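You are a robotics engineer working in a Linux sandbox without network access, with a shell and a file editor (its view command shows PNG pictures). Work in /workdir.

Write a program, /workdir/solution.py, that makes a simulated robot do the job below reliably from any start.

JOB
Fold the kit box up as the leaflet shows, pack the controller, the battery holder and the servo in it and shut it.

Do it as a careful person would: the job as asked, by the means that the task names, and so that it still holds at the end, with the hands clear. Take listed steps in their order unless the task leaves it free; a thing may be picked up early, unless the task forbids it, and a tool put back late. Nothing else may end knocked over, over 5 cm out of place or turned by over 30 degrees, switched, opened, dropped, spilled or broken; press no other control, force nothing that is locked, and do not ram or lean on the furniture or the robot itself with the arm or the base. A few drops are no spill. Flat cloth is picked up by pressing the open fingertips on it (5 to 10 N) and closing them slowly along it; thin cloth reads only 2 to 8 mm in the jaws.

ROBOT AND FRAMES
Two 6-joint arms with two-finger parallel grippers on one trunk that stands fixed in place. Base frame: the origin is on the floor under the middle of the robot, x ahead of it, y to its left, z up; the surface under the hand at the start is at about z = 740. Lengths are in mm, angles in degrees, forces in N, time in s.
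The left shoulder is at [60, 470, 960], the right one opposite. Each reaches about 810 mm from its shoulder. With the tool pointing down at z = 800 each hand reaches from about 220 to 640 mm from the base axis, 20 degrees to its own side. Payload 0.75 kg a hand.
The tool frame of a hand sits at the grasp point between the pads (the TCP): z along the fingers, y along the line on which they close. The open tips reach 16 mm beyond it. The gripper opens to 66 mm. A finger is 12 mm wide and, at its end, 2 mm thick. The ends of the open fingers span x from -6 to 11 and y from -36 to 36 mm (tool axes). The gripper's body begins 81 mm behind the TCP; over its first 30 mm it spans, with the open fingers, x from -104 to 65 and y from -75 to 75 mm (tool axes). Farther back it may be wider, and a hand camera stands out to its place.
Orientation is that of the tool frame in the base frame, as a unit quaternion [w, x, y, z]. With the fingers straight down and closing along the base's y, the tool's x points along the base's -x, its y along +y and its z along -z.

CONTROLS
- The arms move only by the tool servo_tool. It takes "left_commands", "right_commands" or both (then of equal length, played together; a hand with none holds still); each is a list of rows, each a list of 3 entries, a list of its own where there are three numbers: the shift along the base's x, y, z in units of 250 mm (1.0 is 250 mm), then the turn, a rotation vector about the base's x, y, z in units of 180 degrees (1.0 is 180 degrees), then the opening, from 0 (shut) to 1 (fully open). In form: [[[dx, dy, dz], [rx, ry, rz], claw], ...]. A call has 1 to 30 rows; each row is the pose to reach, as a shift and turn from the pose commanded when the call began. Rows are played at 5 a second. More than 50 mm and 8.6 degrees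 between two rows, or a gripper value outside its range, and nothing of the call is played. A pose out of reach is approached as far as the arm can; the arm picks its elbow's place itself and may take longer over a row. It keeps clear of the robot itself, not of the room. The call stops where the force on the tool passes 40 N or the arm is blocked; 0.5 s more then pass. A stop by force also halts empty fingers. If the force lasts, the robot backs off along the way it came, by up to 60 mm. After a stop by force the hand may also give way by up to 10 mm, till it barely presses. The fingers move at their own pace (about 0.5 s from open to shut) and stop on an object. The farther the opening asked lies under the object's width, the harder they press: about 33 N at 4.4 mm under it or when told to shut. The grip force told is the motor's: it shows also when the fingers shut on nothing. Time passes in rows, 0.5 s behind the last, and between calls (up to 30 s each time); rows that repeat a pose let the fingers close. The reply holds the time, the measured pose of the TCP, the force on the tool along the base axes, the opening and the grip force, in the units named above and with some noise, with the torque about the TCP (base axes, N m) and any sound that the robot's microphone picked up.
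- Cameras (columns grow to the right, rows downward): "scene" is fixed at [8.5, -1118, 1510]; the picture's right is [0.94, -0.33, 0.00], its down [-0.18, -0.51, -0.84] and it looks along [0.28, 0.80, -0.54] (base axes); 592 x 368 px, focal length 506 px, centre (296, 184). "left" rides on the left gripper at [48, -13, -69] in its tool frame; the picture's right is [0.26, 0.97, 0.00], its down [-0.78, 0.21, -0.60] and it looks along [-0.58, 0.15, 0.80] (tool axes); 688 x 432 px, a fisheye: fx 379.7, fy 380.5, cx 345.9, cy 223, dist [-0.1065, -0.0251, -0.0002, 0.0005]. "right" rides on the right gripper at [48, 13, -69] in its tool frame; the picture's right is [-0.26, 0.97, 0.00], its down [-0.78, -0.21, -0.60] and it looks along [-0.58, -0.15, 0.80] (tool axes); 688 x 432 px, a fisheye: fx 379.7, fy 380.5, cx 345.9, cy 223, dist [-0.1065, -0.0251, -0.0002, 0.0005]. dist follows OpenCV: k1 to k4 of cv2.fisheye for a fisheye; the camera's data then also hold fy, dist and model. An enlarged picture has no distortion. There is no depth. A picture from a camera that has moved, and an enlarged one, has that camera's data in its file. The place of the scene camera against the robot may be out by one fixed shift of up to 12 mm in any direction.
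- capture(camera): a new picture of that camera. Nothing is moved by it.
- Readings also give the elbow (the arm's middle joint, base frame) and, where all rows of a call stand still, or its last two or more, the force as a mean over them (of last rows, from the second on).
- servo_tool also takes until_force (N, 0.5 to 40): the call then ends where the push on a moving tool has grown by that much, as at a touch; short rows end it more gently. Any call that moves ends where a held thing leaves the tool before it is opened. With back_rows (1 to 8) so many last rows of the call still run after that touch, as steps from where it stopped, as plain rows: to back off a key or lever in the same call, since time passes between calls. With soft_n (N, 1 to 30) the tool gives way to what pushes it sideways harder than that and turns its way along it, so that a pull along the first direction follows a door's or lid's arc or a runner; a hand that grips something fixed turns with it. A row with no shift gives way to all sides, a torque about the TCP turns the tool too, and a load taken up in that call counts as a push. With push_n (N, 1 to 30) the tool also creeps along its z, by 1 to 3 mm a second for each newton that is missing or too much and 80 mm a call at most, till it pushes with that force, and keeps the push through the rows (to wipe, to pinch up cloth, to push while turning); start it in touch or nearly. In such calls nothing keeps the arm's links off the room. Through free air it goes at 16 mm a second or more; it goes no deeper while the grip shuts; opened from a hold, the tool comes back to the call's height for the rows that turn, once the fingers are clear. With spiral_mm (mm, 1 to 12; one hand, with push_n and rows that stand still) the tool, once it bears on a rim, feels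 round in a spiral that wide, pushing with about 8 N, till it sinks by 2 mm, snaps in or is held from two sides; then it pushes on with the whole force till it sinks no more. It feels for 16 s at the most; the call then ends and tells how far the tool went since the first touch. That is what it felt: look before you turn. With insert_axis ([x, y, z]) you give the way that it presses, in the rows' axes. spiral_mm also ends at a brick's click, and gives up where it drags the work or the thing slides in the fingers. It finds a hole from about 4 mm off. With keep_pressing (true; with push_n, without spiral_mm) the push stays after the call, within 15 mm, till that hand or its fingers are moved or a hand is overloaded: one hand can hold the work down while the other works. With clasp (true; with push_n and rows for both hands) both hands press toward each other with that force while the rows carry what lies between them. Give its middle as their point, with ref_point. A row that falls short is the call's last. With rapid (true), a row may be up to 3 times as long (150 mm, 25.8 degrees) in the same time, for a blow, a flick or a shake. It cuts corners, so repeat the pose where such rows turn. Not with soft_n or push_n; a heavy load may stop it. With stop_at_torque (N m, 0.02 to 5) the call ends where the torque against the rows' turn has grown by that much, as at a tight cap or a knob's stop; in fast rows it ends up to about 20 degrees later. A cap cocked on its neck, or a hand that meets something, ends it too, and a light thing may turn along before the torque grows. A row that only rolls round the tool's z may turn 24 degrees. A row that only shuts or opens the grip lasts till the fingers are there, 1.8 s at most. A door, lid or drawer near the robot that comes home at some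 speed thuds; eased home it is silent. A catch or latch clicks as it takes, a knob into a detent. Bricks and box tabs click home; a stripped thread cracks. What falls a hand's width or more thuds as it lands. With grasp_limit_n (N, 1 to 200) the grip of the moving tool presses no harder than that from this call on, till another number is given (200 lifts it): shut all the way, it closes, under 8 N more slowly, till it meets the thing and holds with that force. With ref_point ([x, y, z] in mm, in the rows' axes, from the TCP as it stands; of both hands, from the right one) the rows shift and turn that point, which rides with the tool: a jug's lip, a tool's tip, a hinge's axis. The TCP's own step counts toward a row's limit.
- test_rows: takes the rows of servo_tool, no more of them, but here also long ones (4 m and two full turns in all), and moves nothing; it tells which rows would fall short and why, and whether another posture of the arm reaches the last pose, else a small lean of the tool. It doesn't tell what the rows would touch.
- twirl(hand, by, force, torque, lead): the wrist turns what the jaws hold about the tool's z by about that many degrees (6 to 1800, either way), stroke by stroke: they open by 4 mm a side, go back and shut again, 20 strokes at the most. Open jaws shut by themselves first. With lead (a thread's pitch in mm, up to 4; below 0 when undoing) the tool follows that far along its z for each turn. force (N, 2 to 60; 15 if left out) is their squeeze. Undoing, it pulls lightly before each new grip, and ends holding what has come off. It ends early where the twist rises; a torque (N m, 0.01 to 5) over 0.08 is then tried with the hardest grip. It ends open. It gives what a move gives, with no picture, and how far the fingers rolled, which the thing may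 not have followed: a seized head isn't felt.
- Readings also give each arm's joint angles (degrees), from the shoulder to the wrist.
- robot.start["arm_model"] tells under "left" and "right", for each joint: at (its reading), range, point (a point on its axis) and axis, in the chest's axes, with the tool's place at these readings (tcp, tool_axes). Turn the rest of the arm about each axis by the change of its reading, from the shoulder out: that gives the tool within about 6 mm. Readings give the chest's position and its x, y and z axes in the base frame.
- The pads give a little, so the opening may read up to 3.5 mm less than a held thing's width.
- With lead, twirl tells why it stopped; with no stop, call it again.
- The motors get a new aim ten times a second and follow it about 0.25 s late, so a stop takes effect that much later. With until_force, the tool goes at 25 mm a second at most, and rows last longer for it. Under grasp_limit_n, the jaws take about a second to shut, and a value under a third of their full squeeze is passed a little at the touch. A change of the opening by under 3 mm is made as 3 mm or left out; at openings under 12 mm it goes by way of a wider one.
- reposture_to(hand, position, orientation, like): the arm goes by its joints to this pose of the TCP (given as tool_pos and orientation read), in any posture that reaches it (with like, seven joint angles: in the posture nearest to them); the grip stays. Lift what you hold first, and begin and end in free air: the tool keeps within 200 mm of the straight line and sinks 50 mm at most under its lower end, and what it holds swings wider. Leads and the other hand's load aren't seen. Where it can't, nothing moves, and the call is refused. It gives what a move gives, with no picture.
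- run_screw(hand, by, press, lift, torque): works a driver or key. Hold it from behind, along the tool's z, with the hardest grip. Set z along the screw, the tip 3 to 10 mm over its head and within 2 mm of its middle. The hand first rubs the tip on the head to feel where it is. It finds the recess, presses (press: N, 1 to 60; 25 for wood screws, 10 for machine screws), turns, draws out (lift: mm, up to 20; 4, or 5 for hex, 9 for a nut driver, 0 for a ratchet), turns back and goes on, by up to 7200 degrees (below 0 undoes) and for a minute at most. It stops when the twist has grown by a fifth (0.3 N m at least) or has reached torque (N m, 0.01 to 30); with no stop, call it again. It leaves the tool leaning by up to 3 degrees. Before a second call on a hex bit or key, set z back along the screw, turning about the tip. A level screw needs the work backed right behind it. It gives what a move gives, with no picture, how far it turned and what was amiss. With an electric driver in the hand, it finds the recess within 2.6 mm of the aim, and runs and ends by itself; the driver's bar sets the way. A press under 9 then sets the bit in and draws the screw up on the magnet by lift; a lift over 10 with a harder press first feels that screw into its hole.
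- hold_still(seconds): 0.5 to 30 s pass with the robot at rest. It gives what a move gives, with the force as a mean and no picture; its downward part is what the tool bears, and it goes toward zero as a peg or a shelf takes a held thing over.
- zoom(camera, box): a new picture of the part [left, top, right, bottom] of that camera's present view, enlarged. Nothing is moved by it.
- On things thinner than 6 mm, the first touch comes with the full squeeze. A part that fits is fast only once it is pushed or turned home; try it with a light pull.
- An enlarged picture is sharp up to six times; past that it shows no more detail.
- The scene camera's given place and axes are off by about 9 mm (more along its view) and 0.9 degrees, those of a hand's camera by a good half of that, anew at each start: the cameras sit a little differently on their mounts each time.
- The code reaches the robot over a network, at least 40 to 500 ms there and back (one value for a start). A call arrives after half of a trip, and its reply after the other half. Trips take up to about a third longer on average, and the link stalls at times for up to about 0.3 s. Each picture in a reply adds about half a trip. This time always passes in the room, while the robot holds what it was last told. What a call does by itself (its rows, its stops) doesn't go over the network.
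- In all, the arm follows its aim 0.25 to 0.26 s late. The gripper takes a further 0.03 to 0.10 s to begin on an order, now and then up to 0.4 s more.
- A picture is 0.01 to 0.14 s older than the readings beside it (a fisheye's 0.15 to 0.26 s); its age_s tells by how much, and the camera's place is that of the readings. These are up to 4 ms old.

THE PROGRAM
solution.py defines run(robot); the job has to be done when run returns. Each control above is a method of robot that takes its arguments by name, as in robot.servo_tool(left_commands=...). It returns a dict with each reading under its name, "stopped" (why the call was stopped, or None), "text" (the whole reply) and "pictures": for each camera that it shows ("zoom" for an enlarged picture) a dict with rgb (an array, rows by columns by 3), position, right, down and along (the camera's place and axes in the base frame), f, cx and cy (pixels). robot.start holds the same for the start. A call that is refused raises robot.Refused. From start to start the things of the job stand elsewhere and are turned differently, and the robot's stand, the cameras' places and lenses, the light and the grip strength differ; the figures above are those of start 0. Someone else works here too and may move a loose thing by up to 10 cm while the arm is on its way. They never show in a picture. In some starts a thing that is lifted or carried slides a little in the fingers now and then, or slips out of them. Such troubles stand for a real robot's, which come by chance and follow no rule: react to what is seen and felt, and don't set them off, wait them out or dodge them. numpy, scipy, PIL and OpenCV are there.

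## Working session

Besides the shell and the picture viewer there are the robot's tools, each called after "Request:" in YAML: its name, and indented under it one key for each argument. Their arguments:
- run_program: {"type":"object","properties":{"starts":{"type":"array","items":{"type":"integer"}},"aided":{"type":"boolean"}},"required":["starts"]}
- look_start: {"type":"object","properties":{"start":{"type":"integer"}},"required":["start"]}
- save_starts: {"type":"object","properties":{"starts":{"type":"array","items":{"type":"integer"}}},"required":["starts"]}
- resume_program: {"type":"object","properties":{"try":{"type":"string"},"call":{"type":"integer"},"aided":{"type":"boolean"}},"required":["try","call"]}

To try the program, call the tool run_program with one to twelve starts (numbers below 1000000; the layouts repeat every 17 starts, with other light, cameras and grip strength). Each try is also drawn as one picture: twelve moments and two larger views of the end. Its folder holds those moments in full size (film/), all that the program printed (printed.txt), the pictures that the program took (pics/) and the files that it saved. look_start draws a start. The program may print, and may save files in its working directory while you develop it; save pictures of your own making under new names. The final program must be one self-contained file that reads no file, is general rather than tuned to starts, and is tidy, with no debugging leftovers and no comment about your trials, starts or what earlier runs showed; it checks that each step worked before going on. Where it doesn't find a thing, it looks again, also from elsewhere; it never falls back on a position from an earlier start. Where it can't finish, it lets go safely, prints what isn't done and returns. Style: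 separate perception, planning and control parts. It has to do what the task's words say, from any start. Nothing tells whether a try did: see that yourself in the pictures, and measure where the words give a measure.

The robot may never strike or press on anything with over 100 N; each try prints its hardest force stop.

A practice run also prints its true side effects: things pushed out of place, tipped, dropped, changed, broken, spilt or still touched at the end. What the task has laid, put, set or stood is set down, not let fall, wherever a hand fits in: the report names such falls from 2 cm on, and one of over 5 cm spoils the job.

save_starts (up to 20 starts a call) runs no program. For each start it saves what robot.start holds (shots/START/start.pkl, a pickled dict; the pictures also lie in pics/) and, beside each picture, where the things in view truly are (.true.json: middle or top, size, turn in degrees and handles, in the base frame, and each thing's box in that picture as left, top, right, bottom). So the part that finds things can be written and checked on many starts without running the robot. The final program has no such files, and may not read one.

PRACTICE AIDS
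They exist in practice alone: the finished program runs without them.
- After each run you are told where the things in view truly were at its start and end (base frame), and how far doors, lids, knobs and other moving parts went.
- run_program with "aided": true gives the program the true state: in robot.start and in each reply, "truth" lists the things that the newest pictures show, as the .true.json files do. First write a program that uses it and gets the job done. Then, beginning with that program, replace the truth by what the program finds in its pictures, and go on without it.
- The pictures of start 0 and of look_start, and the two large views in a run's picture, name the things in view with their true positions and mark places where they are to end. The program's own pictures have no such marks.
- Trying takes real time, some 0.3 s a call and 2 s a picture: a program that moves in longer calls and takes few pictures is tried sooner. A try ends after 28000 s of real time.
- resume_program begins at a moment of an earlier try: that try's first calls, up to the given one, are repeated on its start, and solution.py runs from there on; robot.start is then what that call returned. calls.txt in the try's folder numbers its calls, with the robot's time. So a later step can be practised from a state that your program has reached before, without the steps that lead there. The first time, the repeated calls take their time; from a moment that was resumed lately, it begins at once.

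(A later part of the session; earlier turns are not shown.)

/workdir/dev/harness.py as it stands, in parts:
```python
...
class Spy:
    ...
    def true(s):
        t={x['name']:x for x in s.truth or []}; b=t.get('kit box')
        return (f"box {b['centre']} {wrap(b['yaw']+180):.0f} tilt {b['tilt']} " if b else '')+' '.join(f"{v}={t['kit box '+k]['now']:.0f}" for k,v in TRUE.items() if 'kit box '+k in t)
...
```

```bash
cd /workdir && cat src/a_model.py
```

```text
"""Folds a roll-end kit box, packs three parts in it and shuts it.

Parts of this file: models (arms, hands, box), perception, control, planning, job.
The box frame has its origin in the middle of the box's floor, on the table: u runs
across the box away from the robot, v towards the double front wall, z up.
"""
from collections import namedtuple

import cv2
import numpy as np
from scipy.ndimage import map_coordinates
from scipy.optimize import least_squares
from scipy.spatial.transform import Rotation

# ----------------------------------------------------------------------------------------
# Models: frames
# ----------------------------------------------------------------------------------------

TABLE_Z = 740.0
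UP = np.array([0.0, 0.0, 1.0])
DOWN = np.diag([-1.0, 1.0, -1.0])


class Failed(Exception):
    """A step of the job cannot be completed."""


def turn(vector):
    """Rotation matrix of a rotation vector in degrees."""
    return cv2.Rodrigues(np.radians(np.asarray(vector, float)))[0]


def turn_of(matrix):
    """Rotation vector in degrees of a rotation matrix."""
    return Rotation.from_matrix(matrix).as_rotvec(degrees=True)


def about_y(angle):
    return turn([0, angle, 0])


def about_z(angle):
    return turn([0, 0, angle])


def sin(angle):
    return np.sin(np.radians(angle))


def cos(angle):
    return np.cos(np.radians(angle))


def heading(x, y):
    return np.degrees(np.arctan2(y, x))


def wrap(angle, period=360.0):
    return (angle + period / 2) % period - period / 2


def unit(vectors):
    return vectors / (np.linalg.norm(vectors, axis=-1, keepdims=True) + 1e-12)


class Pose:
    """A rigid frame: origin p and axes R."""

    def __init__(self, p=(0, 0, 0), R=np.eye(3)):
        self.p, self.R = np.array(p, float), np.array(R, float)

    def __matmul__(self, other):
        return Pose(self.p + self.R @ other.p, self.R @ other.R)

    def inverse(self):
        return Pose(-self.p @ self.R, self.R.T)

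    def apply(self, points):
        return np.asarray(points, float) @ self.R.T + self.p

    def local(self, points):
        return (np.asarray(points, float) - self.p) @ self.R

    def shifted(self, shift):
        return Pose(self.p + shift, self.R)

    def nudged(self, twist):
        """Shifted by twist[:3] and turned about its own origin by twist[3:]."""
        return Pose(self.p + twist[:3], turn(twist[3:]) @ self.R)

    def twist_to(self, other):
        return np.r_[other.p - self.p, turn_of(other.R @ self.R.T)]


def on_table(place):
    """Frame on the table for a place (x, y, yaw)."""
    return Pose([place[0], place[1], TABLE_Z], about_z(place[2]))


# ----------------------------------------------------------------------------------------
# Models: arms and hands. A hand's pose is that of the point midway between its fingertips.
# ----------------------------------------------------------------------------------------

SIDES = {"left": -1, "right": 1}
UPPER_ARM = np.array([60.0, 0.0, 300.0])
FOREARM = 300.0
TCP_TO_TIP = np.array([2.5, 0.0, 16.0])
WRIST_TO_TIP = TCP_TO_TIP + [0.0, 0.0, 199.7]
FULL_OPENING = 66.0
JOINT_LOW = np.array([-170.0, -100.0, 20.0, -170.0, 10.0, -172.0])
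JOINT_HIGH = np.array([170.0, 68.0, 175.0, 170.0, 124.0, 172.0])


def shoulder(side):
    return np.array([60.0, -470.0 * side, 960.0])


def forward(side, q):
    """Hand pose for the six joint angles."""
    R = about_z(side * q[0]) @ about_y(q[1])
    elbow = shoulder(side) + R @ UPPER_ARM
    R = R @ about_y(q[2])
    wrist = elbow + FOREARM * R[:, 2]
    R = R @ about_z(side * q[3]) @ about_y(q[4]) @ about_z(side * q[5])
    return Pose(wrist + R @ WRIST_TO_TIP, R)


def inverse(side, pose):
    """Joint angles, elbow up, for a hand pose; the arm is stretched if it is too far."""
    wrist = pose.p - pose.R @ WRIST_TO_TIP - shoulder(side)
    upper, crank = np.linalg.norm(UPPER_ARM), heading(UPPER_ARM[2], UPPER_ARM[0])
    reach = min(np.linalg.norm(wrist), upper + FOREARM - 0.01)
    bend = np.degrees(np.arccos((reach**2 - upper**2 - FOREARM**2) / (2 * upper * FOREARM)))
    rise = np.degrees(np.arccos((reach**2 + upper**2 - FOREARM**2) / (2 * upper * reach)))
    swing = heading(wrist[0], wrist[1])
    lean = heading(wrist[2], np.hypot(wrist[0], wrist[1])) - rise
    M = (about_z(swing) @ about_y(lean + bend)).T @ pose.R
    pitch = heading(M[2, 2], np.hypot(M[0, 2], M[1, 2]))
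    return np.array([side * swing, lean - crank, bend + crank,
                     side * heading(M[0, 2], M[1, 2]), pitch, side * heading(-M[2, 0], M[2, 1])])


def joint_margin(q):
    """Degrees by which the joint nearest to the end of its range stays within it."""
    return min((q - JOINT_LOW).min(), (JOINT_HIGH - q).min())


def read_pose(reply, name):
    """Hand pose as the motors tell it."""
    w, x, y, z = reply[name + "_orientation"]
    return Pose(reply[name + "_tool_pos"], Rotation.from_quat([x, y, z, w]).as_matrix()) @ Pose(TCP_TO_TIP)


def finger_outline(opening):
    """Points on the fingers' edges as the hand camera sees them, the edges' directions and
    a point within each finger, in the hand's frame."""
    points, along, within = [], [], []
    for s in (-1, 1):
        y = s * opening / 2
        edges = (([5.0, y + 2.35 * s, 0], [0.202, 0.43 * s, -1], np.linspace(2, 36, 14)),
                 ([-4.8, y - 0.12 * s, 0], [-0.368, 0.104 * s, -1], np.linspace(2, 50, 16)),
                 ([0, y - 0.12 * s, 0], [1, 0, 0], np.linspace(-3, 3, 8)))
        for start, direction, steps in edges:
            points += [np.array(start) + step * np.array(direction) for step in steps]
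            along += [direction] * len(steps)
            within += [[0, y + 2 * s, -10]] * len(steps)
    return np.array(points), np.array(along, float), np.array(within, float)


# ----------------------------------------------------------------------------------------
# Models: the box, as panels that hinge on each other. Outlines are those of the flat blank.
# ----------------------------------------------------------------------------------------

CARD = 2.8
HALF_WIDTH = 91.5
HALF_DEPTH = 86.6
WALL = 51.0
EAR_CREASE = 83.2
INNER_CREASE = 144.5
WING_CREASE = 86.8
WING = 42.2
LID = 163.0
FLAP = 43.4
LID_CREASE = HALF_DEPTH + WALL
FLAP_CREASE = LID_CREASE + LID

Panel = namedtuple("Panel", "parent crease outward outline")


def _panel(parent, crease, outward, outline, mirror=1):
    flip = np.array([mirror, 1, 1])
    return Panel(parent, np.array([*crease, CARD / 2]) * flip, np.array([*outward, 0.0]) * flip,
                 np.array([(*corner, CARD / 2) for corner in outline[::mirror]]) * flip)


def _both_halves(half):
    return half + [(-u, v) for u, v in half[::-1]]


def _panels():
    panels = {
        "floor": _panel(None, (0, 0), (0, 1), _both_halves([(91.5, -86.6), (91.5, 86.6)])),
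        "front": _panel("floor", (0, HALF_DEPTH), (0, 1), _both_halves([(92.5, 86.6), (92.5, 137.6)])),
        "top": _panel("front", (0, LID_CREASE), (0, 1), _both_halves([(88.5, 137.6), (88.2, 144.5)])),
        "inner": _panel("top", (0, INNER_CREASE), (0, 1), _both_halves(
            [(88.2, 144.5), (85.5, 195.4), (67, 195.4), (65, 198.2), (35, 198.2), (33, 195.4)])),
        "back": _panel("floor", (0, -HALF_DEPTH), (0, -1), _both_halves([(91, -137.6), (91, -86.6)])),
        "lid": _panel("back", (0, -LID_CREASE), (0, -1), _both_halves([(86.8, -300.6), (86.8, -137.6)])),
        "flap": _panel("lid", (0, -FLAP_CREASE), (0, -1), _both_halves([(70, -344), (82, -300.6)])),
    }
    for s, name in ((1, "far"), (-1, "near")):
        side = name + " side"
        panels[side] = _panel("floor", (HALF_WIDTH, 0), (1, 0),
                              [(91.5, -83.2), (142.3, -83.2), (142.3, 83.2), (91.5, 83.2)], s)
        panels[name + " front ear"] = _panel(side, (118, EAR_CREASE), (0, 1), [
            (94.7, 83.2), (140, 83.2), (140, 125), (130, 144.5), (94.7, 144.5)], s)
        panels[name + " back ear"] = _panel(side, (118, -EAR_CREASE), (0, -1), [
            (94.7, -142), (130, -142), (140, -122.5), (140, -83.2), (94.7, -83.2)], s)
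        panels[name + " wing"] = _panel("lid", (WING_CREASE, -219), (1, 0), [
            (86.8, -295), (129, -278.5), (129, -192), (114, -164), (103.5, -152), (96, -147), (86.8, -145)], s)
    return panels


PANELS = _panels()
HINGES = [name for name in PANELS if name != "floor"]
NAMES = {1: "far", -1: "near"}


def panel_frames(angles):
    """For each panel the motion from the flat blank to its folded place, in the box frame."""
    frames = {"floor": Pose()}
    for name in HINGES:
        panel = PANELS[name]
        R = turn(angles[name] * np.array([panel.outward[1], -panel.outward[0], 0.0]))
        frames[name] = frames[panel.parent] @ Pose(panel.crease - R @ panel.crease, R)
    return frames
```

```bash
cd /workdir && cat src/b_perception.py
```

```text
# ----------------------------------------------------------------------------------------
# Perception: pictures and calibration
# ----------------------------------------------------------------------------------------

class Picture:
    """A picture with its lens and the camera pose that came with it."""

    def __init__(self, camera, data):
        self.camera = camera
        self.rgb = np.asarray(data["rgb"])
        axes = np.stack([data["right"], data["down"], data["along"]], axis=1)
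        self.told = Pose(data["position"], Rotation.from_matrix(axes).as_matrix())
        self.focal = np.array([data["f"], data.get("fy", data["f"])])
        self.fisheye = data.get("dist") if data.get("model") == "fisheye" else None
        self.centre = np.array([data["cx"], data["cy"]]) - (0.5 if self.fisheye is None else 0.0)

    def project(self, points):
        """Pixels of points in the camera's frame."""
        if self.fisheye is None:
            return self.centre + self.focal * points[..., :2] / np.maximum(points[..., 2:], 1.0)
        radius = np.hypot(points[..., :1], points[..., 1:2]) + 1e-9
        angle = np.minimum(np.arctan2(radius, points[..., 2:]), 1.3)
        bent = angle * np.polyval([*self.fisheye[::-1], 1.0], angle**2)
        return self.centre + self.focal * points[..., :2] * bent / radius

    def profiles(self, pixels, normals, reach):
        """Colours along the normals through the pixels, every half pixel."""
        steps = np.arange(-reach, reach + 0.1, 0.5)
        at = (pixels[:, None] + steps[None, :, None] * normals[:, None]).astype(np.float32)
        smooth = cv2.GaussianBlur(self.rgb.astype(np.float32), (0, 0), 0.7)
        return steps, cv2.remap(smooth, at[..., 0], at[..., 1], cv2.INTER_LINEAR, borderValue=(np.nan,) * 3)


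def edge_normals(project, points, along, outside):
    """Pixels of edge points and the edges' normals there, towards the outside points."""
    pixels = project(points)
    tangent = unit(project(points + along) - pixels)
    normals = np.stack([tangent[:, 1], -tangent[:, 0]], axis=1)
    return pixels, normals * np.where(((project(outside) - pixels) * normals).sum(1) < 0, -1, 1)[:, None]


def strongest_step(picture, pixels, normals, reach, strength):
    """Along each normal the place where strength(inside, just inside, just outside, outside)
    of the colours peaks, and that peak."""
    steps, colours = picture.profiles(pixels, normals, reach + 4)
    score = np.nan_to_num(strength(colours[:, :-16], colours[:, 6:-10], colours[:, 10:-6], colours[:, 16:]))
    best, row = score.argmax(1).clip(1, score.shape[1] - 2), np.arange(len(score))
    before, peak, after = score[row, best - 1], score[row, best], score[row, best + 1]
    fine = np.clip(0.25 * (before - after) / (before - 2 * peak + after - 1e-6), -0.25, 0.25)
    return pixels + normals * (steps[best + 8] + fine)[:, None], peak * (peak >= before) * (peak >= after)


def brightness(rgb):
    return rgb @ np.float32([0.4, 0.5, 0.1])


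def is_table(rgb):
    red, green, blue = np.moveaxis(np.float32(rgb), -1, 0)
    return (red > 1.3 * green) & (red > 1.3 * blue) & (red > 45) & (green < 2.1 * blue)


def is_pale(rgb):
    rgb = np.float32(rgb)
    return (rgb.min(-1) > 0.62 * rgb.max(-1)) & (rgb[..., 1] > 85)


class Calibration:
    """How one arm and its camera differ from what the robot tells."""

    SPREAD = np.r_[1.2, 0.8, 0.8, 2.5, 2.5, 2.0, [2.0] * 3, 0.4, 0.4, 0.4, 0.4, [0.6] * 3, [0.25] * 3]

    def __init__(self, name, start):
        self.side = SIDES[name]
        self.told_mount = read_pose(start, name).inverse() @ Picture(name, start["pictures"][name]).told
        self.mount = self.told_mount
        self.errors = np.zeros(len(self.SPREAD))

    def hand(self, q, errors=None):
        """True hand pose for the motors' angles. The errors are the joints' zeros, the shift
        and tilt of the arm's foot, the bending of two links and the camera's seat."""
        e = self.errors if errors is None else errors
        bending = np.array([0, e[11] * (q[1] - 35) / 30, e[12] * (q[2] - 75) / 30, 0, 0, 0])
        foot = Pose(shoulder(self.side))
        return foot.nudged(np.r_[e[6:11], 0]) @ foot.inverse() @ forward(self.side, q + e[:6] + bending)

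    def joints(self, pose):
        """The motors' angles for a true hand pose."""
        ideal = inverse(self.side, pose)
        q = ideal - self.errors[:6]
        for _ in range(2):
            q = q + wrap(ideal - inverse(self.side, self.hand(q)))
        return q

    def joints_at(self, picture):
        return inverse(self.side, picture.told @ self.told_mount.inverse())

    def camera(self, q, errors=None):
        e = self.errors if errors is None else errors
        return self.hand(q, e) @ Pose().nudged(e[13:]) @ self.mount

    def seat_camera(self, picture):
        """Find how the camera sits from the outline of the fully open fingers."""
        points, along, within = finger_outline(FULL_OPENING)
        twist, weights = np.zeros(6), 0.3 / np.array([4, 4, 6, 0.5, 0.5, 0.5])

        def seen(twist, at=points):
            return picture.project(self.told_mount.nudged(twist).local(at))

        def off_finger(inside, near, far, _):
            return brightness(far - near) * (brightness(inside) < 65)

        for reach in (40, 25, 12, 6, 3):
            pixels, normals = edge_normals(lambda at: seen(twist, at), points, along, within)
            found, peak = strongest_step(picture, pixels, -normals, reach, off_finger)
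            fit = least_squares(lambda t: np.r_[((seen(t) - found) * normals).sum(1)[peak > 15], t * weights],
                                twist, loss="soft_l1", f_scale=reach / 10)
            twist = fit.x
        if (np.abs(fit.fun[:-6]) < 0.8).sum() < 0.75 * len(points):
            return False
        self.mount = self.told_mount.nudged(twist)
        return True


def blank_outline():
    """Points on the flat blank's upper rim, with directions along it and out of it."""
    points, along = [], []
    contours = [panel.outline[:, :2].astype(np.float32) for panel in PANELS.values()]
    for panel in PANELS.values():
        for a, b in zip(panel.outline, np.roll(panel.outline, -1, axis=0)):
            length, direction = np.linalg.norm(b - a), unit(b - a)
            for step in np.linspace(4, length - 4, int(length / 5)) if length > 10 else ():
                point = a + step * direction
                beyond = point + 6 * np.cross(direction, UP)
                if all(cv2.pointPolygonTest(contour, beyond[:2].tolist(), False) < 0 for contour in contours):
                    points.append(point + UP * CARD / 2)
                    along.append(direction)
    return np.array(points), np.array(along), np.cross(along, UP)


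Sighting = namedtuple("Sighting", "camera covariance count")


def sight_blank(picture, camera, reaches=(45, 30, 20, 12, 6, 3)):
    """The camera's pose in the flat blank's frame, refined from a guess by the blank's rim."""
    points, along, outward = blank_outline()
    twist, weights = np.zeros(6), 1 / np.array([30, 30, 30, 6, 6, 6])

    def seen(twist, at=points):
        return picture.project(camera.nudged(twist).local(at))

    def off_card(inside, near, far, outside):
        return (near - far)[..., 1] * is_pale(inside) * is_table(outside)

    for reach in reaches:
        pixels, normals = edge_normals(lambda at: seen(twist, at), points, along, points + outward)
        found, peak = strongest_step(picture, pixels, normals, reach, off_card)
        fit = least_squares(lambda t: np.r_[((seen(t) - found) * normals).sum(1)[peak > 20], t * weights * reach / 3],
                            twist, loss="cauchy", f_scale=reach / 6)
        twist = fit.x
    return Sighting(camera.nudged(twist), np.linalg.inv(fit.jac.T @ fit.jac + np.diag(weights**2)),
                    int((np.abs(fit.fun[:-6]) < 1.0).sum()))


class Survey:
    """Fits both arms' calibrations and the flat blank's places to all sightings of it."""

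    SCATTER = np.diag([1.0] * 3 + [0.25] * 3) ** 2

    def __init__(self, calibrations):
        self.calibrations = calibrations
        self.places, self.sightings = [], []

    def new_place(self, guess):
        self.places.append(np.array(guess, float))

    def add(self, picture):
        calibration = self.calibrations[picture.camera]
        q = calibration.joints_at(picture)
        sighting = sight_blank(picture, on_table(self.places[-1]).inverse() @ calibration.camera(q))
        if sighting.count < 50:
            return False
        whiten = np.linalg.inv(np.linalg.cholesky(sighting.covariance + self.SCATTER))
        self.sightings.append((picture.camera, q, len(self.places) - 1, sighting.camera, whiten))
        self.solve()
        return True

    def solve(self):
        size = len(Calibration.SPREAD)

        def unpack(x):
            return dict(zip(SIDES, x[:2 * size].reshape(2, size))), x[2 * size:].reshape(-1, 3)

        def residuals(x):
            errors, places = unpack(x)
            misfits = [whiten @ seen.twist_to(on_table(places[k]).inverse() @ self.calibrations[name].camera(q, errors[name]))
                       for name, q, k, seen, whiten in self.sightings]
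            return np.concatenate(misfits + [e / Calibration.SPREAD for e in errors.values()]
                                  + [0.001 * np.ravel(places - self.places)])

        start = np.concatenate([self.calibrations[name].errors for name in SIDES] + self.places)
        fit = least_squares(residuals, start, loss="soft_l1", f_scale=2.0, max_nfev=12)
        errors, places = unpack(fit.x)
        self.places, self.misfit = list(places), fit.fun[:6 * len(self.sightings)].reshape(-1, 6)
        for name in SIDES:
            self.calibrations[name].errors = errors[name]
```

```bash
cd /workdir && cat src/c_control.py && cat dev/harness.py dev/build.py dev/e1.py && echo ------- && tail -50 dev/exp.py
```

```text
# ----------------------------------------------------------------------------------------
# Control
# ----------------------------------------------------------------------------------------

Waypoint = namedtuple("Waypoint", "pose opening speed")
ROWS_PER_SECOND = 5
ROWS_PER_CALL = 30
FAST, BRISK, SLOW, CREEP = 130.0, 70.0, 35.0, 15.0


class Trailing:
    """Learns how far an arm's joints come to rest from their command.

    A joint stays behind by its friction's play and the shoulder sags. The command itself is
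    known only up to a fixed shift and turn, since rows are relative. A Kalman filter estimates
    [shift 3, turn 3, play 6, bias 6, sag 1] from the ends of moves through free air."""

    def __init__(self, side):
        self.side = side
        self.x = np.r_[0, 0, 6, np.zeros(3), 0.2, 1.25, 0.5, 0.3, 0.35, 0.3, np.zeros(6), 0.8]
        self.P = np.diag(np.r_[3, 3, 6, [0.2] * 3, 0.05, 0.2, 0.15, [0.08] * 3, [0.15] * 6, 0.4] ** 2)

    def model(self, q, sense):
        """Matrix from the state to the joints' offsets."""
        pose = forward(self.side, q)
        jacobian = np.array([pose.twist_to(forward(self.side, q + step)) for step in np.eye(6) * 0.01]).T * 100
        back = np.linalg.inv(jacobian)
        return np.hstack([back[:, :3], back[:, 3:] @ pose.R, -np.diag(sense), np.eye(6), self.lever(pose)[:, None]])

    def lever(self, pose):
        wrist = pose.p - 170 * pose.R[:, 2] - shoulder(self.side)
        return np.eye(6)[1] * np.hypot(wrist[0], wrist[1]) / 500

    def command(self, q, sense):
        """Pose to command so that the joints, turning in the given sense, arrive at q."""
        aim = q + self.x[6:12] * sense - self.x[12:18] - self.x[18] * self.lever(forward(self.side, q))
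        pose = forward(self.side, aim)
        return Pose(pose.p - self.x[:3], pose.R @ turn(-self.x[3:6]))

    def learn(self, wanted, sense, reached):
        H = self.model(wanted, sense)
        noise = np.array([0.1, 0.15, 0.25, 0.3, 0.3, 0.3]) + (sense == 0) * self.x[6:12]
        gain = self.P @ H.T @ np.linalg.inv(H @ self.P @ H.T + np.diag(noise**2))
        self.x = self.x + gain @ (reached - wanted)
        self.P = self.P - gain @ H @ self.P + np.diag(np.r_[[0.02] * 3, np.zeros(9), [0.0005] * 6, 0])

    def reset_command(self):
        self.x[:6] = 0
        self.P[:6], self.P[:, :6] = 0, 0
        self.P[:6, :6] = np.diag([3.0**2] * 3 + [0.4**2] * 3)


class Arm:
    """One arm: turns paths of the true hand into rows for the motors."""

    def __init__(self, name, start, calibration):
        self.name, self.side, self.calibration = name, SIDES[name], calibration
        self.trailing = Trailing(self.side)
        self.note(start)
        self.commanded = Pose(read_pose(start, name).p, DOWN)
        self.goal, self.opening = self.pose, min(self.width, FULL_OPENING)
        self.wanted, self.sense = self.q, np.zeros(6)

    def note(self, reply):
        self.q = inverse(self.side, read_pose(reply, self.name))
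        self.width = reply[self.name + "_gripper_width"]
        self.force = np.array(reply[self.name + "_force"])

    @property
    def pose(self):
        """Where the hand truly is."""
        return self.calibration.hand(self.q)

    def margin(self, pose):
        return joint_margin(self.calibration.joints(pose))

    def sample(self, path):
        """Hand poses and openings along the path, one for each row."""
        samples, pose, opening = [], self.goal, self.opening
        for point in path:
            twist = pose.twist_to(point.pose)
            length = max(np.linalg.norm(twist[:3]), 3.0 * np.linalg.norm(twist[3:]))
            count = max(1, int(np.ceil(length / point.speed * ROWS_PER_SECOND - 0.2)),
                        int(abs(point.opening - opening) / 15))
            samples += [(pose.nudged(twist * (k + 1) / count), point.opening) for k in range(count)]
            pose, opening = point.pose, point.opening
        return samples

    def rows(self, samples):
        """Rows for one call, each joint led by its play."""
        rows, origin = [], self.commanded @ Pose(-TCP_TO_TIP)
        for pose, opening in samples:
            q = self.calibration.joints(pose)
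            moving = np.abs(q - self.wanted) > 0.04
            self.sense = np.where(moving, np.sign(q - self.wanted), self.sense)
            self.wanted = np.where(moving, q, self.wanted)
            self.commanded = self.trailing.command(self.wanted, self.sense)
            twist = origin.twist_to(self.commanded @ Pose(-TCP_TO_TIP))
            rows.append([(twist[:3] / 250).tolist(), (twist[3:] / 180).tolist(), opening / FULL_OPENING])
            self.goal, self.opening = pose, opening
        return rows

    def restart(self):
        """Carry on from where the hand is: after a stop that is also its commanded pose."""
        self.trailing.reset_command()
        self.goal, self.wanted, self.sense = self.pose, self.q, np.zeros(6)
        self.commanded = forward(self.side, self.q)


class Motion:
    """Plays paths on one arm or on both together."""

    def __init__(self, robot, calibrations):
        self.robot = robot
        self.arms = {name: Arm(name, robot.start, calibrations[name]) for name in SIDES}
        self.heard = ""

    def play(self, paths, free=False):
        """Follow {arm name: [Waypoint]}. With free, the paths end in free air and the arms'
        trailing is learnt there. Returns whether the paths were played to their ends."""
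        samples = {name: self.arms[name].sample(path) for name, path in paths.items()}
        count = max(map(len, samples.values())) + (2 if free else 0)
        for name, poses in samples.items():
            poses += [poses[-1]] * (count - len(poses))
            if min(self.arms[name].margin(pose) for pose, _ in poses) < min(0, joint_margin(self.arms[name].q)):
                raise Failed(f"the {name} arm cannot reach")
        self.heard = ""
        calls = -(-count // ROWS_PER_CALL)
        for chunk in np.array_split(np.arange(count), calls):
            rows = {name + "_commands": self.arms[name].rows([poses[k] for k in chunk]) for name, poses in samples.items()}
            reply = self.robot.servo_tool(rapid=True, **rows)
            self.note(reply)
            if reply["stopped"]:
                for arm in self.arms.values():
                    arm.restart()
                return False
        for name in paths if free else ():
            arm = self.arms[name]
            arm.trailing.learn(arm.wanted, arm.sense, arm.q)
        return True

    def note(self, reply):
        self.heard += reply["text"]
        for arm in self.arms.values():
            arm.note(reply)


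import pickle, base64, traceback
np.set_printoptions(precision=1, suppress=True, linewidth=200)
TRUE={'right side':'ns','left side':'fs','right front ear':'nfe','left front ear':'ffe','right back ear':'nbe','left back ear':'fbe','front wall':'front','wall top':'top','inner wall':'inner','back wall':'back','lid':'lid','right lid wing':'nw','left lid wing':'fw','lid flap':'flap'}
_log=open('log.txt','w')
def log(*a): print(*a,file=_log,flush=True)
STD=('stopped','text','t','truth','pictures','chest position','chest axes','taken')
class Spy:
    def __init__(s,robot): s.r=robot; s.start=robot.start; s.Refused=robot.Refused; s.n=0; s.k=0; s.pics=[]; s.truth=robot.start.get('truth'); s.scene=robot.start['pictures'].get('scene')
    def __getstate__(s): return dict(n=s.n,k=s.k,scene={**s.scene,'rgb':np.zeros((1,1,3))})
    def __setstate__(s,d): s.__dict__.update(d)
    def __getattr__(s,name):
        if name.startswith('__'): raise AttributeError(name)
        def f(**kw):
            r=getattr(s.r,name)(**kw); s.n+=1; s.truth=r.get('truth')
            odd=[f'{k}: {v}' for k,v in r.items() if k not in STD and not k.startswith(('left_','right_')) and 'joints allow' not in k and 'times' not in k and not k.startswith('stop')]
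            if r['stopped'] or odd: log('  !!',s.n,(r['stopped'] or '')[:80],odd)
            for c,p in r['pictures'].items(): s.pics.append((s.n,kw.get('camera'),p,s.truth))
            return r
        return f
    def true(s):
        t={x['name']:x for x in s.truth or []}; b=t.get('kit box')
        return (f"box {b['centre']} {wrap(b['yaw']+180):.0f} tilt {b['tilt']} " if b else '')+' '.join(f"{v}={t['kit box '+k]['now']:.0f}" for k,v in TRUE.items() if 'kit box '+k in t)
    def snap(s,label,at,size=330):
        pic=Picture('scene',s.scene); d=pic.told.local(at); u,v=pic.project(d); w=size/2*pic.focal[0]/d[2]
        p=s.zoom(camera='scene',box=[int(max(0,u-w)),int(max(0,v-w*.62)),int(min(592,u+w)),int(min(368,v+w*.62))])['pictures']['zoom']
        s.k+=1; cv2.imwrite(f's{s.k:02d}_{label}.png',p['rgb'][...,::-1]); log(f'[{s.n}] s{s.k} {label}:',s.true())
    def save(s,name,obj):
        pickle.dump((s.n,obj),open(f'state_{name}.pkl','wb')); log('STATE',name,'call',s.n)
    def close(s): pickle.dump(s.pics,open('pics.pkl','wb'))
def restore(robot):
    n,obj=pickle.loads(base64.b64decode(STATE)); spy=obj.robot; spy.r=robot; spy.Refused=robot.Refused; spy.pics=[]; spy.truth=None; spy.start=robot.start
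    return obj
import sys,types
_m=types.ModuleType('kit'); sys.modules['kit']=_m
def register():
    for k,v in list(globals().items()):
        if isinstance(v,type) and v.__module__==Pose.__init__.__module__ or isinstance(v,type) and issubclass(v,tuple) and hasattr(v,'_fields'):
            v.__module__='kit'; setattr(_m,k,v)
import sys,glob,base64
src=''.join(open(f).read() for f in sorted(glob.glob('/workdir/src/*.py')))
if len(sys.argv)>1:
    src+=open('/workdir/dev/harness.py').read()
    src+='STATE=%r\n'%(base64.b64encode(open(sys.argv[2],'rb').read()) if len(sys.argv)>2 else None)
    src+=open(sys.argv[1]).read()
open('/workdir/solution.py','w').write(src); compile(src,'s','exec')
def attitude(yaw,lu=0,lv=0): return turn([-lv,lu,0])@about_z(yaw)@DOWN
class X:
    def __init__(s,robot):
        s.robot=robot; s.cal={n:Calibration(n,robot.start) for n in SIDES}; s.m=Motion(robot,s.cal); s.survey=Survey(s.cal)
    def W(s,p,R,g,v=FAST): return Waypoint(on_table(s.place)@Pose(p,R),g,v)
    def pic(s,n): return Picture(n,s.robot.capture(camera=n)['pictures'][n])
    def go(s,free=False,**paths):
        s.m.play(paths,free)
        for n in paths:
            a=s.m.arms[n]; B=on_table(s.place); log(' ',s.robot.n,n,'at',B.local(a.pose.p),'err',B.local(a.pose.p)-B.local(a.goal.p),a.goal.twist_to(a.pose)[3:],'F',a.force@B.R,'w',a.width)
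    def snap(s,l,p=(0,0,20),size=420): s.robot.snap(l,on_table(s.place).apply(p),size)
def setup(robot):
    register(); robot=Spy(robot); x=X(robot); W=x.W
    for n in SIDES: x.cal[n].seat_camera(Picture(n,robot.start['pictures'][n]))
    b=[t for t in robot.truth if t['name']=='kit box'][0]; x.place=np.array([*b['centre'][:2],wrap(b['yaw']+180)]); x.survey.new_place(x.place)
    for L,R in ((((-60,150,150),(-45,0,0)),((-60,-160,150),(45,0,0))),(((60,190,120),(-120,15,20)),((80,-180,120),(130,15,-15))),(((0,170,110),(-90,0,10)),((0,-200,110),(90,0,-10)))):
        x.m.play(dict(left=[W(L[0],attitude(*L[1]),66)],right=[W(R[0],attitude(*R[1]),66)]),True)
        for n in SIDES: x.survey.add(x.pic(n))
    x.place=x.survey.places[-1]; log(x.place)
    return x
def run(robot):
    register(); x=restore(robot) if STATE else setup(robot)
    try: exp(x,x.W,x.robot)
    except Exception: log(traceback.format_exc())
    x.robot.close()
-------
def attitude(yaw,lu=0,lv=0): return turn([-lv,lu,0])@about_z(yaw)@DOWN
class X:
    def __init__(s,robot):
        s.robot=robot; s.cal={n:Calibration(n,robot.start) for n in SIDES}; s.m=Motion(robot,s.cal); s.survey=Survey(s.cal)
    def W(s,p,R,g,v=FAST): return Waypoint(on_table(s.place)@Pose(p,R),g,v)
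    def pic(s,n): return Picture(n,s.robot.capture(camera=n)['pictures'][n])
    def go(s,free=False,**paths):
        s.m.play(paths,free)
        for n in paths:
            a=s.m.arms[n]; B=on_table(s.place); log(' ',s.robot.n,n,'at',B.local(a.pose.p),'err',B.local(a.pose.p)-B.local(a.goal.p),a.goal.twist_to(a.pose)[3:],'F',a.force@B.R,'w',a.width)
    def snap(s,l,p=(0,0,20),size=420): s.robot.snap(l,on_table(s.place).apply(p),size)
def setup(robot):
    register(); robot=Spy(robot); x=X(robot); W=x.W
    for n in SIDES: x.cal[n].seat_camera(Picture(n,robot.start['pictures'][n]))
    b=[t for t in robot.truth if t['name']=='kit box'][0]; x.place=np.array([*b['centre'][:2],wrap(b['yaw']+180)]); x.survey.new_place(x.place)
    for L,R in ((((-60,150,150),(-45,0,0)),((-60,-160,150),(45,0,0))),(((60,190,120),(-120,15,20)),((80,-180,120),(130,15,-15))),(((0,170,110),(-90,0,10)),((0,-200,110),(90,0,-10)))):
        x.m.play(dict(left=[W(L[0],attitude(*L[1]),66)],right=[W(R[0],attitude(*R[1]),66)]),True)
        for n in SIDES: x.survey.add(x.pic(n))
    x.place=x.survey.places[-1]; log(x.place)
    return x
def run(robot):
    register(); x=restore(robot) if STATE else setup(robot)
    try: exp(x,x.W,x.robot)
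    except Exception: log(traceback.format_exc())
    x.robot.close()
def exp(x,W,robot):
    rng=np.random.default_rng(0); D=[]
    def rec(tag):
        for n,a in x.m.arms.items(): D.append(dict(tag=tag,n=n,cmd=(a.commanded.p,a.commanded.R),wanted=a.wanted,sense=a.sense,q=a.q,F=a.force,x=a.trailing.x.copy()))
    box=x.place; x.place=np.array([370,0,0.])
    for i in range(8):
        C={n:(np.array([rng.uniform(-110,110),-s*rng.uniform(110,300),rng.uniform(70,130)]),attitude(s*rng.uniform(0,110),rng.uniform(-10,20),-s*rng.uniform(10,35))) for n,s in SIDES.items()}
        x.m.play({n:[W(*C[n],66)] for n in SIDES},True); rec('fast')
        for k in range(5):
            x.m.play({n:[W(C[n][0]+rng.uniform(-18,18,3),C[n][1],66,SLOW)] for n in SIDES},True); rec('slow')
    x.place=box; C={'left':((0,80,0),attitude(0,0,25)),'right':((0,-150,0),attitude(0,0,-25))}
    def g(d,free=False): x.m.play({n:[W(np.add(C[n][0],d),C[n][1],0,FAST if free else SLOW)] for n in SIDES},free); rec('touch')
    g((0,0,40),True); g((0,0,10))
    for z in(4,2,0,-2,-4): g((0,0,z))
    for d in((4,0),(8,0),(12,0),(6,0),(0,0),(-6,0),(-12,0),(0,0),(0,4),(0,-4),(0,0)): g((*d,-4))
    for z in(-2,0,2,4,8,30): g((0,0,z))
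    pickle.dump(D,open('id.pkl','wb'))
```

View /workdir/start0/pics/000_scene.png

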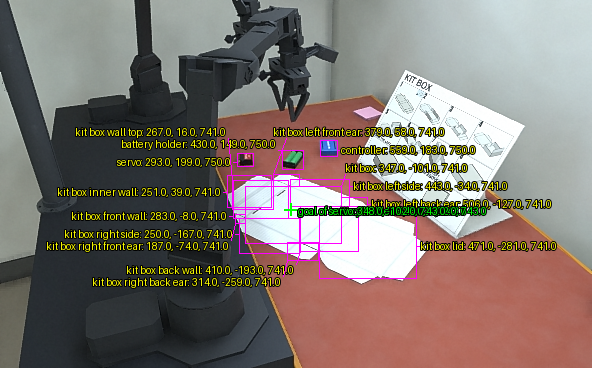

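```bash
cd /workdir && ls runs runs/009* runs/008* && cat runs/009*/log.txt | head -60; ls shots/14/pics; python3 - <<'E'
import json
d=json.load(open('shots/14/pics/000_scene.true.json'))
for t in (d if isinstance(d,list) else d.get('things',d)): print(t)
E
```

```text
runs:
002_start7
003_start7
004_start4
005_start10
005_start14
006_start14
007_start7
008_start14
009_start14
010_start14
010_start31

runs/008_start14:
calls.txt
film
film.png
log.txt
pics
pics.pkl
printed.txt
s01_press.png
s02_drag.png
s03_ready.png
s04_lift.png
s05_lift.png
s06_lift.png
s07_lift.png
s08_lift.png
s09_lift.png
solution.py
state_ready.pkl

runs/009_start14:
calls.txt
film
film.png
log.txt
pics
pics.pkl
printed.txt
s01_ready.png
s02_lift.png
s03_lift.png
s04_lift.png
s05_lift.png
s06_lift.png
s07_lift.png
s08_lift.png
s09_free.png
solution.py
state_ready.pkl
[386.8  -5.8 -17. ]
  10 left at [-0.9 59.8 19.2] err [-0.9 -0.2 -0.8] [0.1 0.1 0.1] F [-14.4   6.6   5.7] w 0.0
  10 right at [118.3 -33.9  26.8] err [-1.8 -1.7 -1.3] [-0.2  0.4 -0. ] F [-16.1 -16.    4.4] w 66.0
  11 left at [ 0.5 58.6  7.1] err [ 0.5 -1.4  8.1] [-0.4 -0.2  0.2] F [-18.   10.7  17.1] w 0.0
  11 right at [123.6 -30.7  12.8] err [3.5 1.5 3.6] [ 0.3 -0.5 -0.1] F [-3.4 -3.9  6.3] w 65.9
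[12] s1 ready: box [388.0, -5.0, 741.0] -18 tilt 0 ns=0 fs=0 nfe=0 ffe=0 nbe=0 fbe=0 front=0 top=-0 inner=-0 back=0 fw=0
STATE ready call 12
  13 right at [118.5 -32.3  12.7] err [ 6.5 -0.1  3.6] [ 0.2 -0.4 -0.2] F [19.  17.  -5.6] w 66.0
[14] s2 lift: box [388.0, -5.0, 741.0] -18 tilt 0 ns=0 fs=0 nfe=0 ffe=0 nbe=0 fbe=0 front=0 top=-0 inner=-0 back=0 fw=0
  15 right at [113.1 -32.7  12.9] err [ 6.  -0.5  3.8] [ 0.2 -0.3 -0.2] F [18.  15.9 -3.7] w 66.0
[16] s3 lift: box [388.0, -5.0, 741.0] -18 tilt 0 ns=0 fs=0 nfe=0 ffe=0 nbe=0 fbe=0 front=0 top=-0 inner=-0 back=0 fw=0
  17 right at [111.7 -34.9  12.8] err [ 5.6 -2.7 -2.4] [-0.3 -0.2 -0.2] F [17.3 16.5 -8. ] w 66.0
[18] s4 lift: box [387.0, -6.0, 741.0] -18 tilt 0 ns=0 fs=0 nfe=0 ffe=0 nbe=0 fbe=0 front=0 top=-0 inner=-0 back=0 fw=0
  19 right at [109.7 -37.7  15.7] err [ 6.6 -5.5 -6.5] [-0.8  0.3 -0.6] F [ 19.   16.5 -10.4] w 66.0
[20] s5 lift: box [386.0, -6.0, 741.0] -19 tilt 0 ns=0 fs=3 nfe=0 ffe=0 nbe=0 fbe=0 front=0 top=-0 inner=-0 back=-0 fw=0
  21 right at [ 89.4 -34.9  30.3] err [-0.7 -2.7 -5.8] [-0.7  0.2  0.1] F [15.4 17.2 -8.1] w 66.0
[22] s6 lift: box [383.0, -7.0, 741.0] -21 tilt 0 ns=0 fs=0 nfe=0 ffe=0 nbe=0 fbe=0 front=0 top=-0 inner=-0 back=0 fw=0
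  23 right at [ 66.6 -32.4  39.9] err [-1.5 -0.2 -4.3] [-0.1  0.6 -0.1] F [14.2 18.2 -7.2] w 66.0
[24] s7 lift: box [383.0, -7.0, 741.0] -21 tilt 0 ns=0 fs=0 nfe=0 ffe=0 fbe=0 front=0 top=-0 inner=-0 back=0 lid=-0 fw=0
  25 right at [ 46.8 -33.2  39.6] err [-1.3 -1.  -4.5] [-0.3  0.5  0.4] F [13.  16.3 -7.7] w 66.0
[26] s8 lift: box [384.0, -7.0, 741.0] -21 tilt 0 ns=0 fs=0 nfe=0 ffe=0 nbe=0 fbe=0 front=0 top=-0 inner=-0 back=0 lid=-0
  29 right at [117.9 -33.   57. ] err [-0.2 -0.8 -1.2] [-0.4  0.4 -0.2] F [-16.9 -16.6   3.1] w 66.0
[30] s9 free: box [384.0, -7.0, 741.0] -21 tilt 0 ns=0 fs=0 nfe=0 ffe=0 nbe=0 fbe=0 front=0 top=-0 inner=-0 back=0 fw=0
000_left.json
000_left.png
000_left.true.json
000_right.json
000_right.png
000_right.true.json
000_scene.json
000_scene.png
000_scene.true.json
{'name': 'kit box', 'centre': [388.0, -5.0, 741.0], 'size': [183.0, 173.0, 3.0], 'yaw': 162.0, 'tilt': 0, 'foot_top_z': [740.0, 743.0], 'box': [237, 170, 321, 220]}
{'name': 'controller', 'centre': [630.0, 164.0, 750.0], 'size': [74.0, 50.0, 20.0], 'yaw': 20.0, 'tilt': 0, 'foot_top_z': [740.0, 760.0], 'box': [314, 129, 343, 148]}
{'name': 'kit box inside', 'top': [388.0, -7.0, 743.0], 'size': [156.0, 136.0], 'yaw': 162.0}
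{'name': 'battery holder', 'centre': [434.0, 233.0, 750.0], 'size': [76.0, 40.0, 20.0], 'yaw': -120.0, 'tilt': 0, 'foot_top_z': [740.0, 760.0], 'box': [247, 133, 265, 152]}
{'name': 'servo', 'centre': [321.0, 323.0, 750.0], 'size': [54.0, 45.0, 20.0], 'yaw': 115.0, 'tilt': 0, 'foot_top_z': [740.0, 760.0], 'box': [203, 130, 220, 144]}
{'name': 'kit box back wall', 'centre': [354.0, -112.0, 741.0], 'moves': 'turns', 'axis': [-0.95, 0.3, 0.0], 'pivot': [362.0, -87.0, 741.0], 'now': -0.0, 'shut_open': [90.0, 0.0], 'box': [240, 212, 327, 237]}
{'name': 'kit box right side', 'centre': [277.0, 31.0, 741.0], 'moves': 'turns', 'axis': [0.3, 0.95, 0.0], 'pivot': [301.0, 23.0, 741.0], 'now': 0.0, 'shut_open': [90.0, 0.0], 'box': [217, 177, 240, 222]}
{'name': 'kit box right back ear', 'centre': [243.0, -76.0, 741.0], 'handles': [[240.0, -98.0, 741.0]], 'moves': 'turns', 'axis': [-0.95, 0.3, 0.0], 'pivot': [251.0, -48.0, 741.0], 'now': 0.0, 'shut_open': [90.0, 0.0], 'box': [217, 220, 240, 240]}
{'name': 'kit box front wall', 'centre': [422.0, 102.0, 741.0], 'moves': 'turns', 'axis': [0.95, -0.3, 0.0], 'pivot': [415.0, 78.0, 741.0], 'now': -0.0, 'shut_open': [90.0, 0.0], 'box': [236, 160, 308, 176]}
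{'name': 'kit box left side', 'centre': [500.0, -41.0, 741.0], 'moves': 'turns', 'axis': [-0.3, -0.95, 0.0], 'pivot': [475.0, -33.0, 741.0], 'now': 0.0, 'shut_open': [90.0, 0.0], 'box': [308, 169, 343, 212]}
{'name': 'kit box left back ear', 'centre': [466.0, -147.0, 741.0], 'handles': [[449.0, -165.0, 741.0]], 'moves': 'turns', 'axis': [-0.95, 0.3, 0.0], 'pivot': [475.0, -120.0, 741.0], 'now': 0.0, 'shut_open': [90.0, 0.0], 'box': [323, 210, 347, 229]}
{'name': 'kit box right front ear', 'centre': [311.0, 138.0, 741.0], 'handles': [[322.0, 158.0, 741.0]], 'moves': 'turns', 'axis': [0.95, -0.3, 0.0], 'pivot': [301.0, 110.0, 741.0], 'now': -0.0, 'shut_open': [90.0, 0.0], 'box': [218, 164, 236, 179]}
{'name': 'kit box wall top', 'centre': [431.0, 130.0, 741.0], 'moves': 'turns', 'axis': [0.95, -0.3, 0.0], 'pivot': [430.0, 126.0, 741.0], 'now': -0.0, 'shut_open': [90.0, 0.0], 'box': [237, 159, 303, 165]}
{'name': 'kit box lid', 'centre': [321.0, -214.0, 741.0], 'moves': 'turns', 'axis': [-0.95, 0.3, 0.0], 'pivot': [346.0, -136.0, 741.0], 'now': 0.0, 'shut_open': [90.0, 0.0], 'box': [243, 228, 344, 299]}
{'name': 'kit box inner wall', 'centre': [440.0, 157.0, 741.0], 'handles': [[445.0, 173.0, 741.0]], 'moves': 'turns', 'axis': [0.95, -0.3, 0.0], 'pivot': [432.0, 133.0, 741.0], 'now': -0.0, 'shut_open': [90.0, 0.0], 'box': [237, 150, 303, 164]}
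{'name': 'kit box left front ear', 'centre': [534.0, 67.0, 741.0], 'handles': [[531.0, 91.0, 741.0]], 'moves': 'turns', 'axis': [0.95, -0.3, 0.0], 'pivot': [526.0, 38.0, 741.0], 'now': -0.0, 'shut_open': [90.0, 0.0], 'box': [305, 158, 326, 171]}
```

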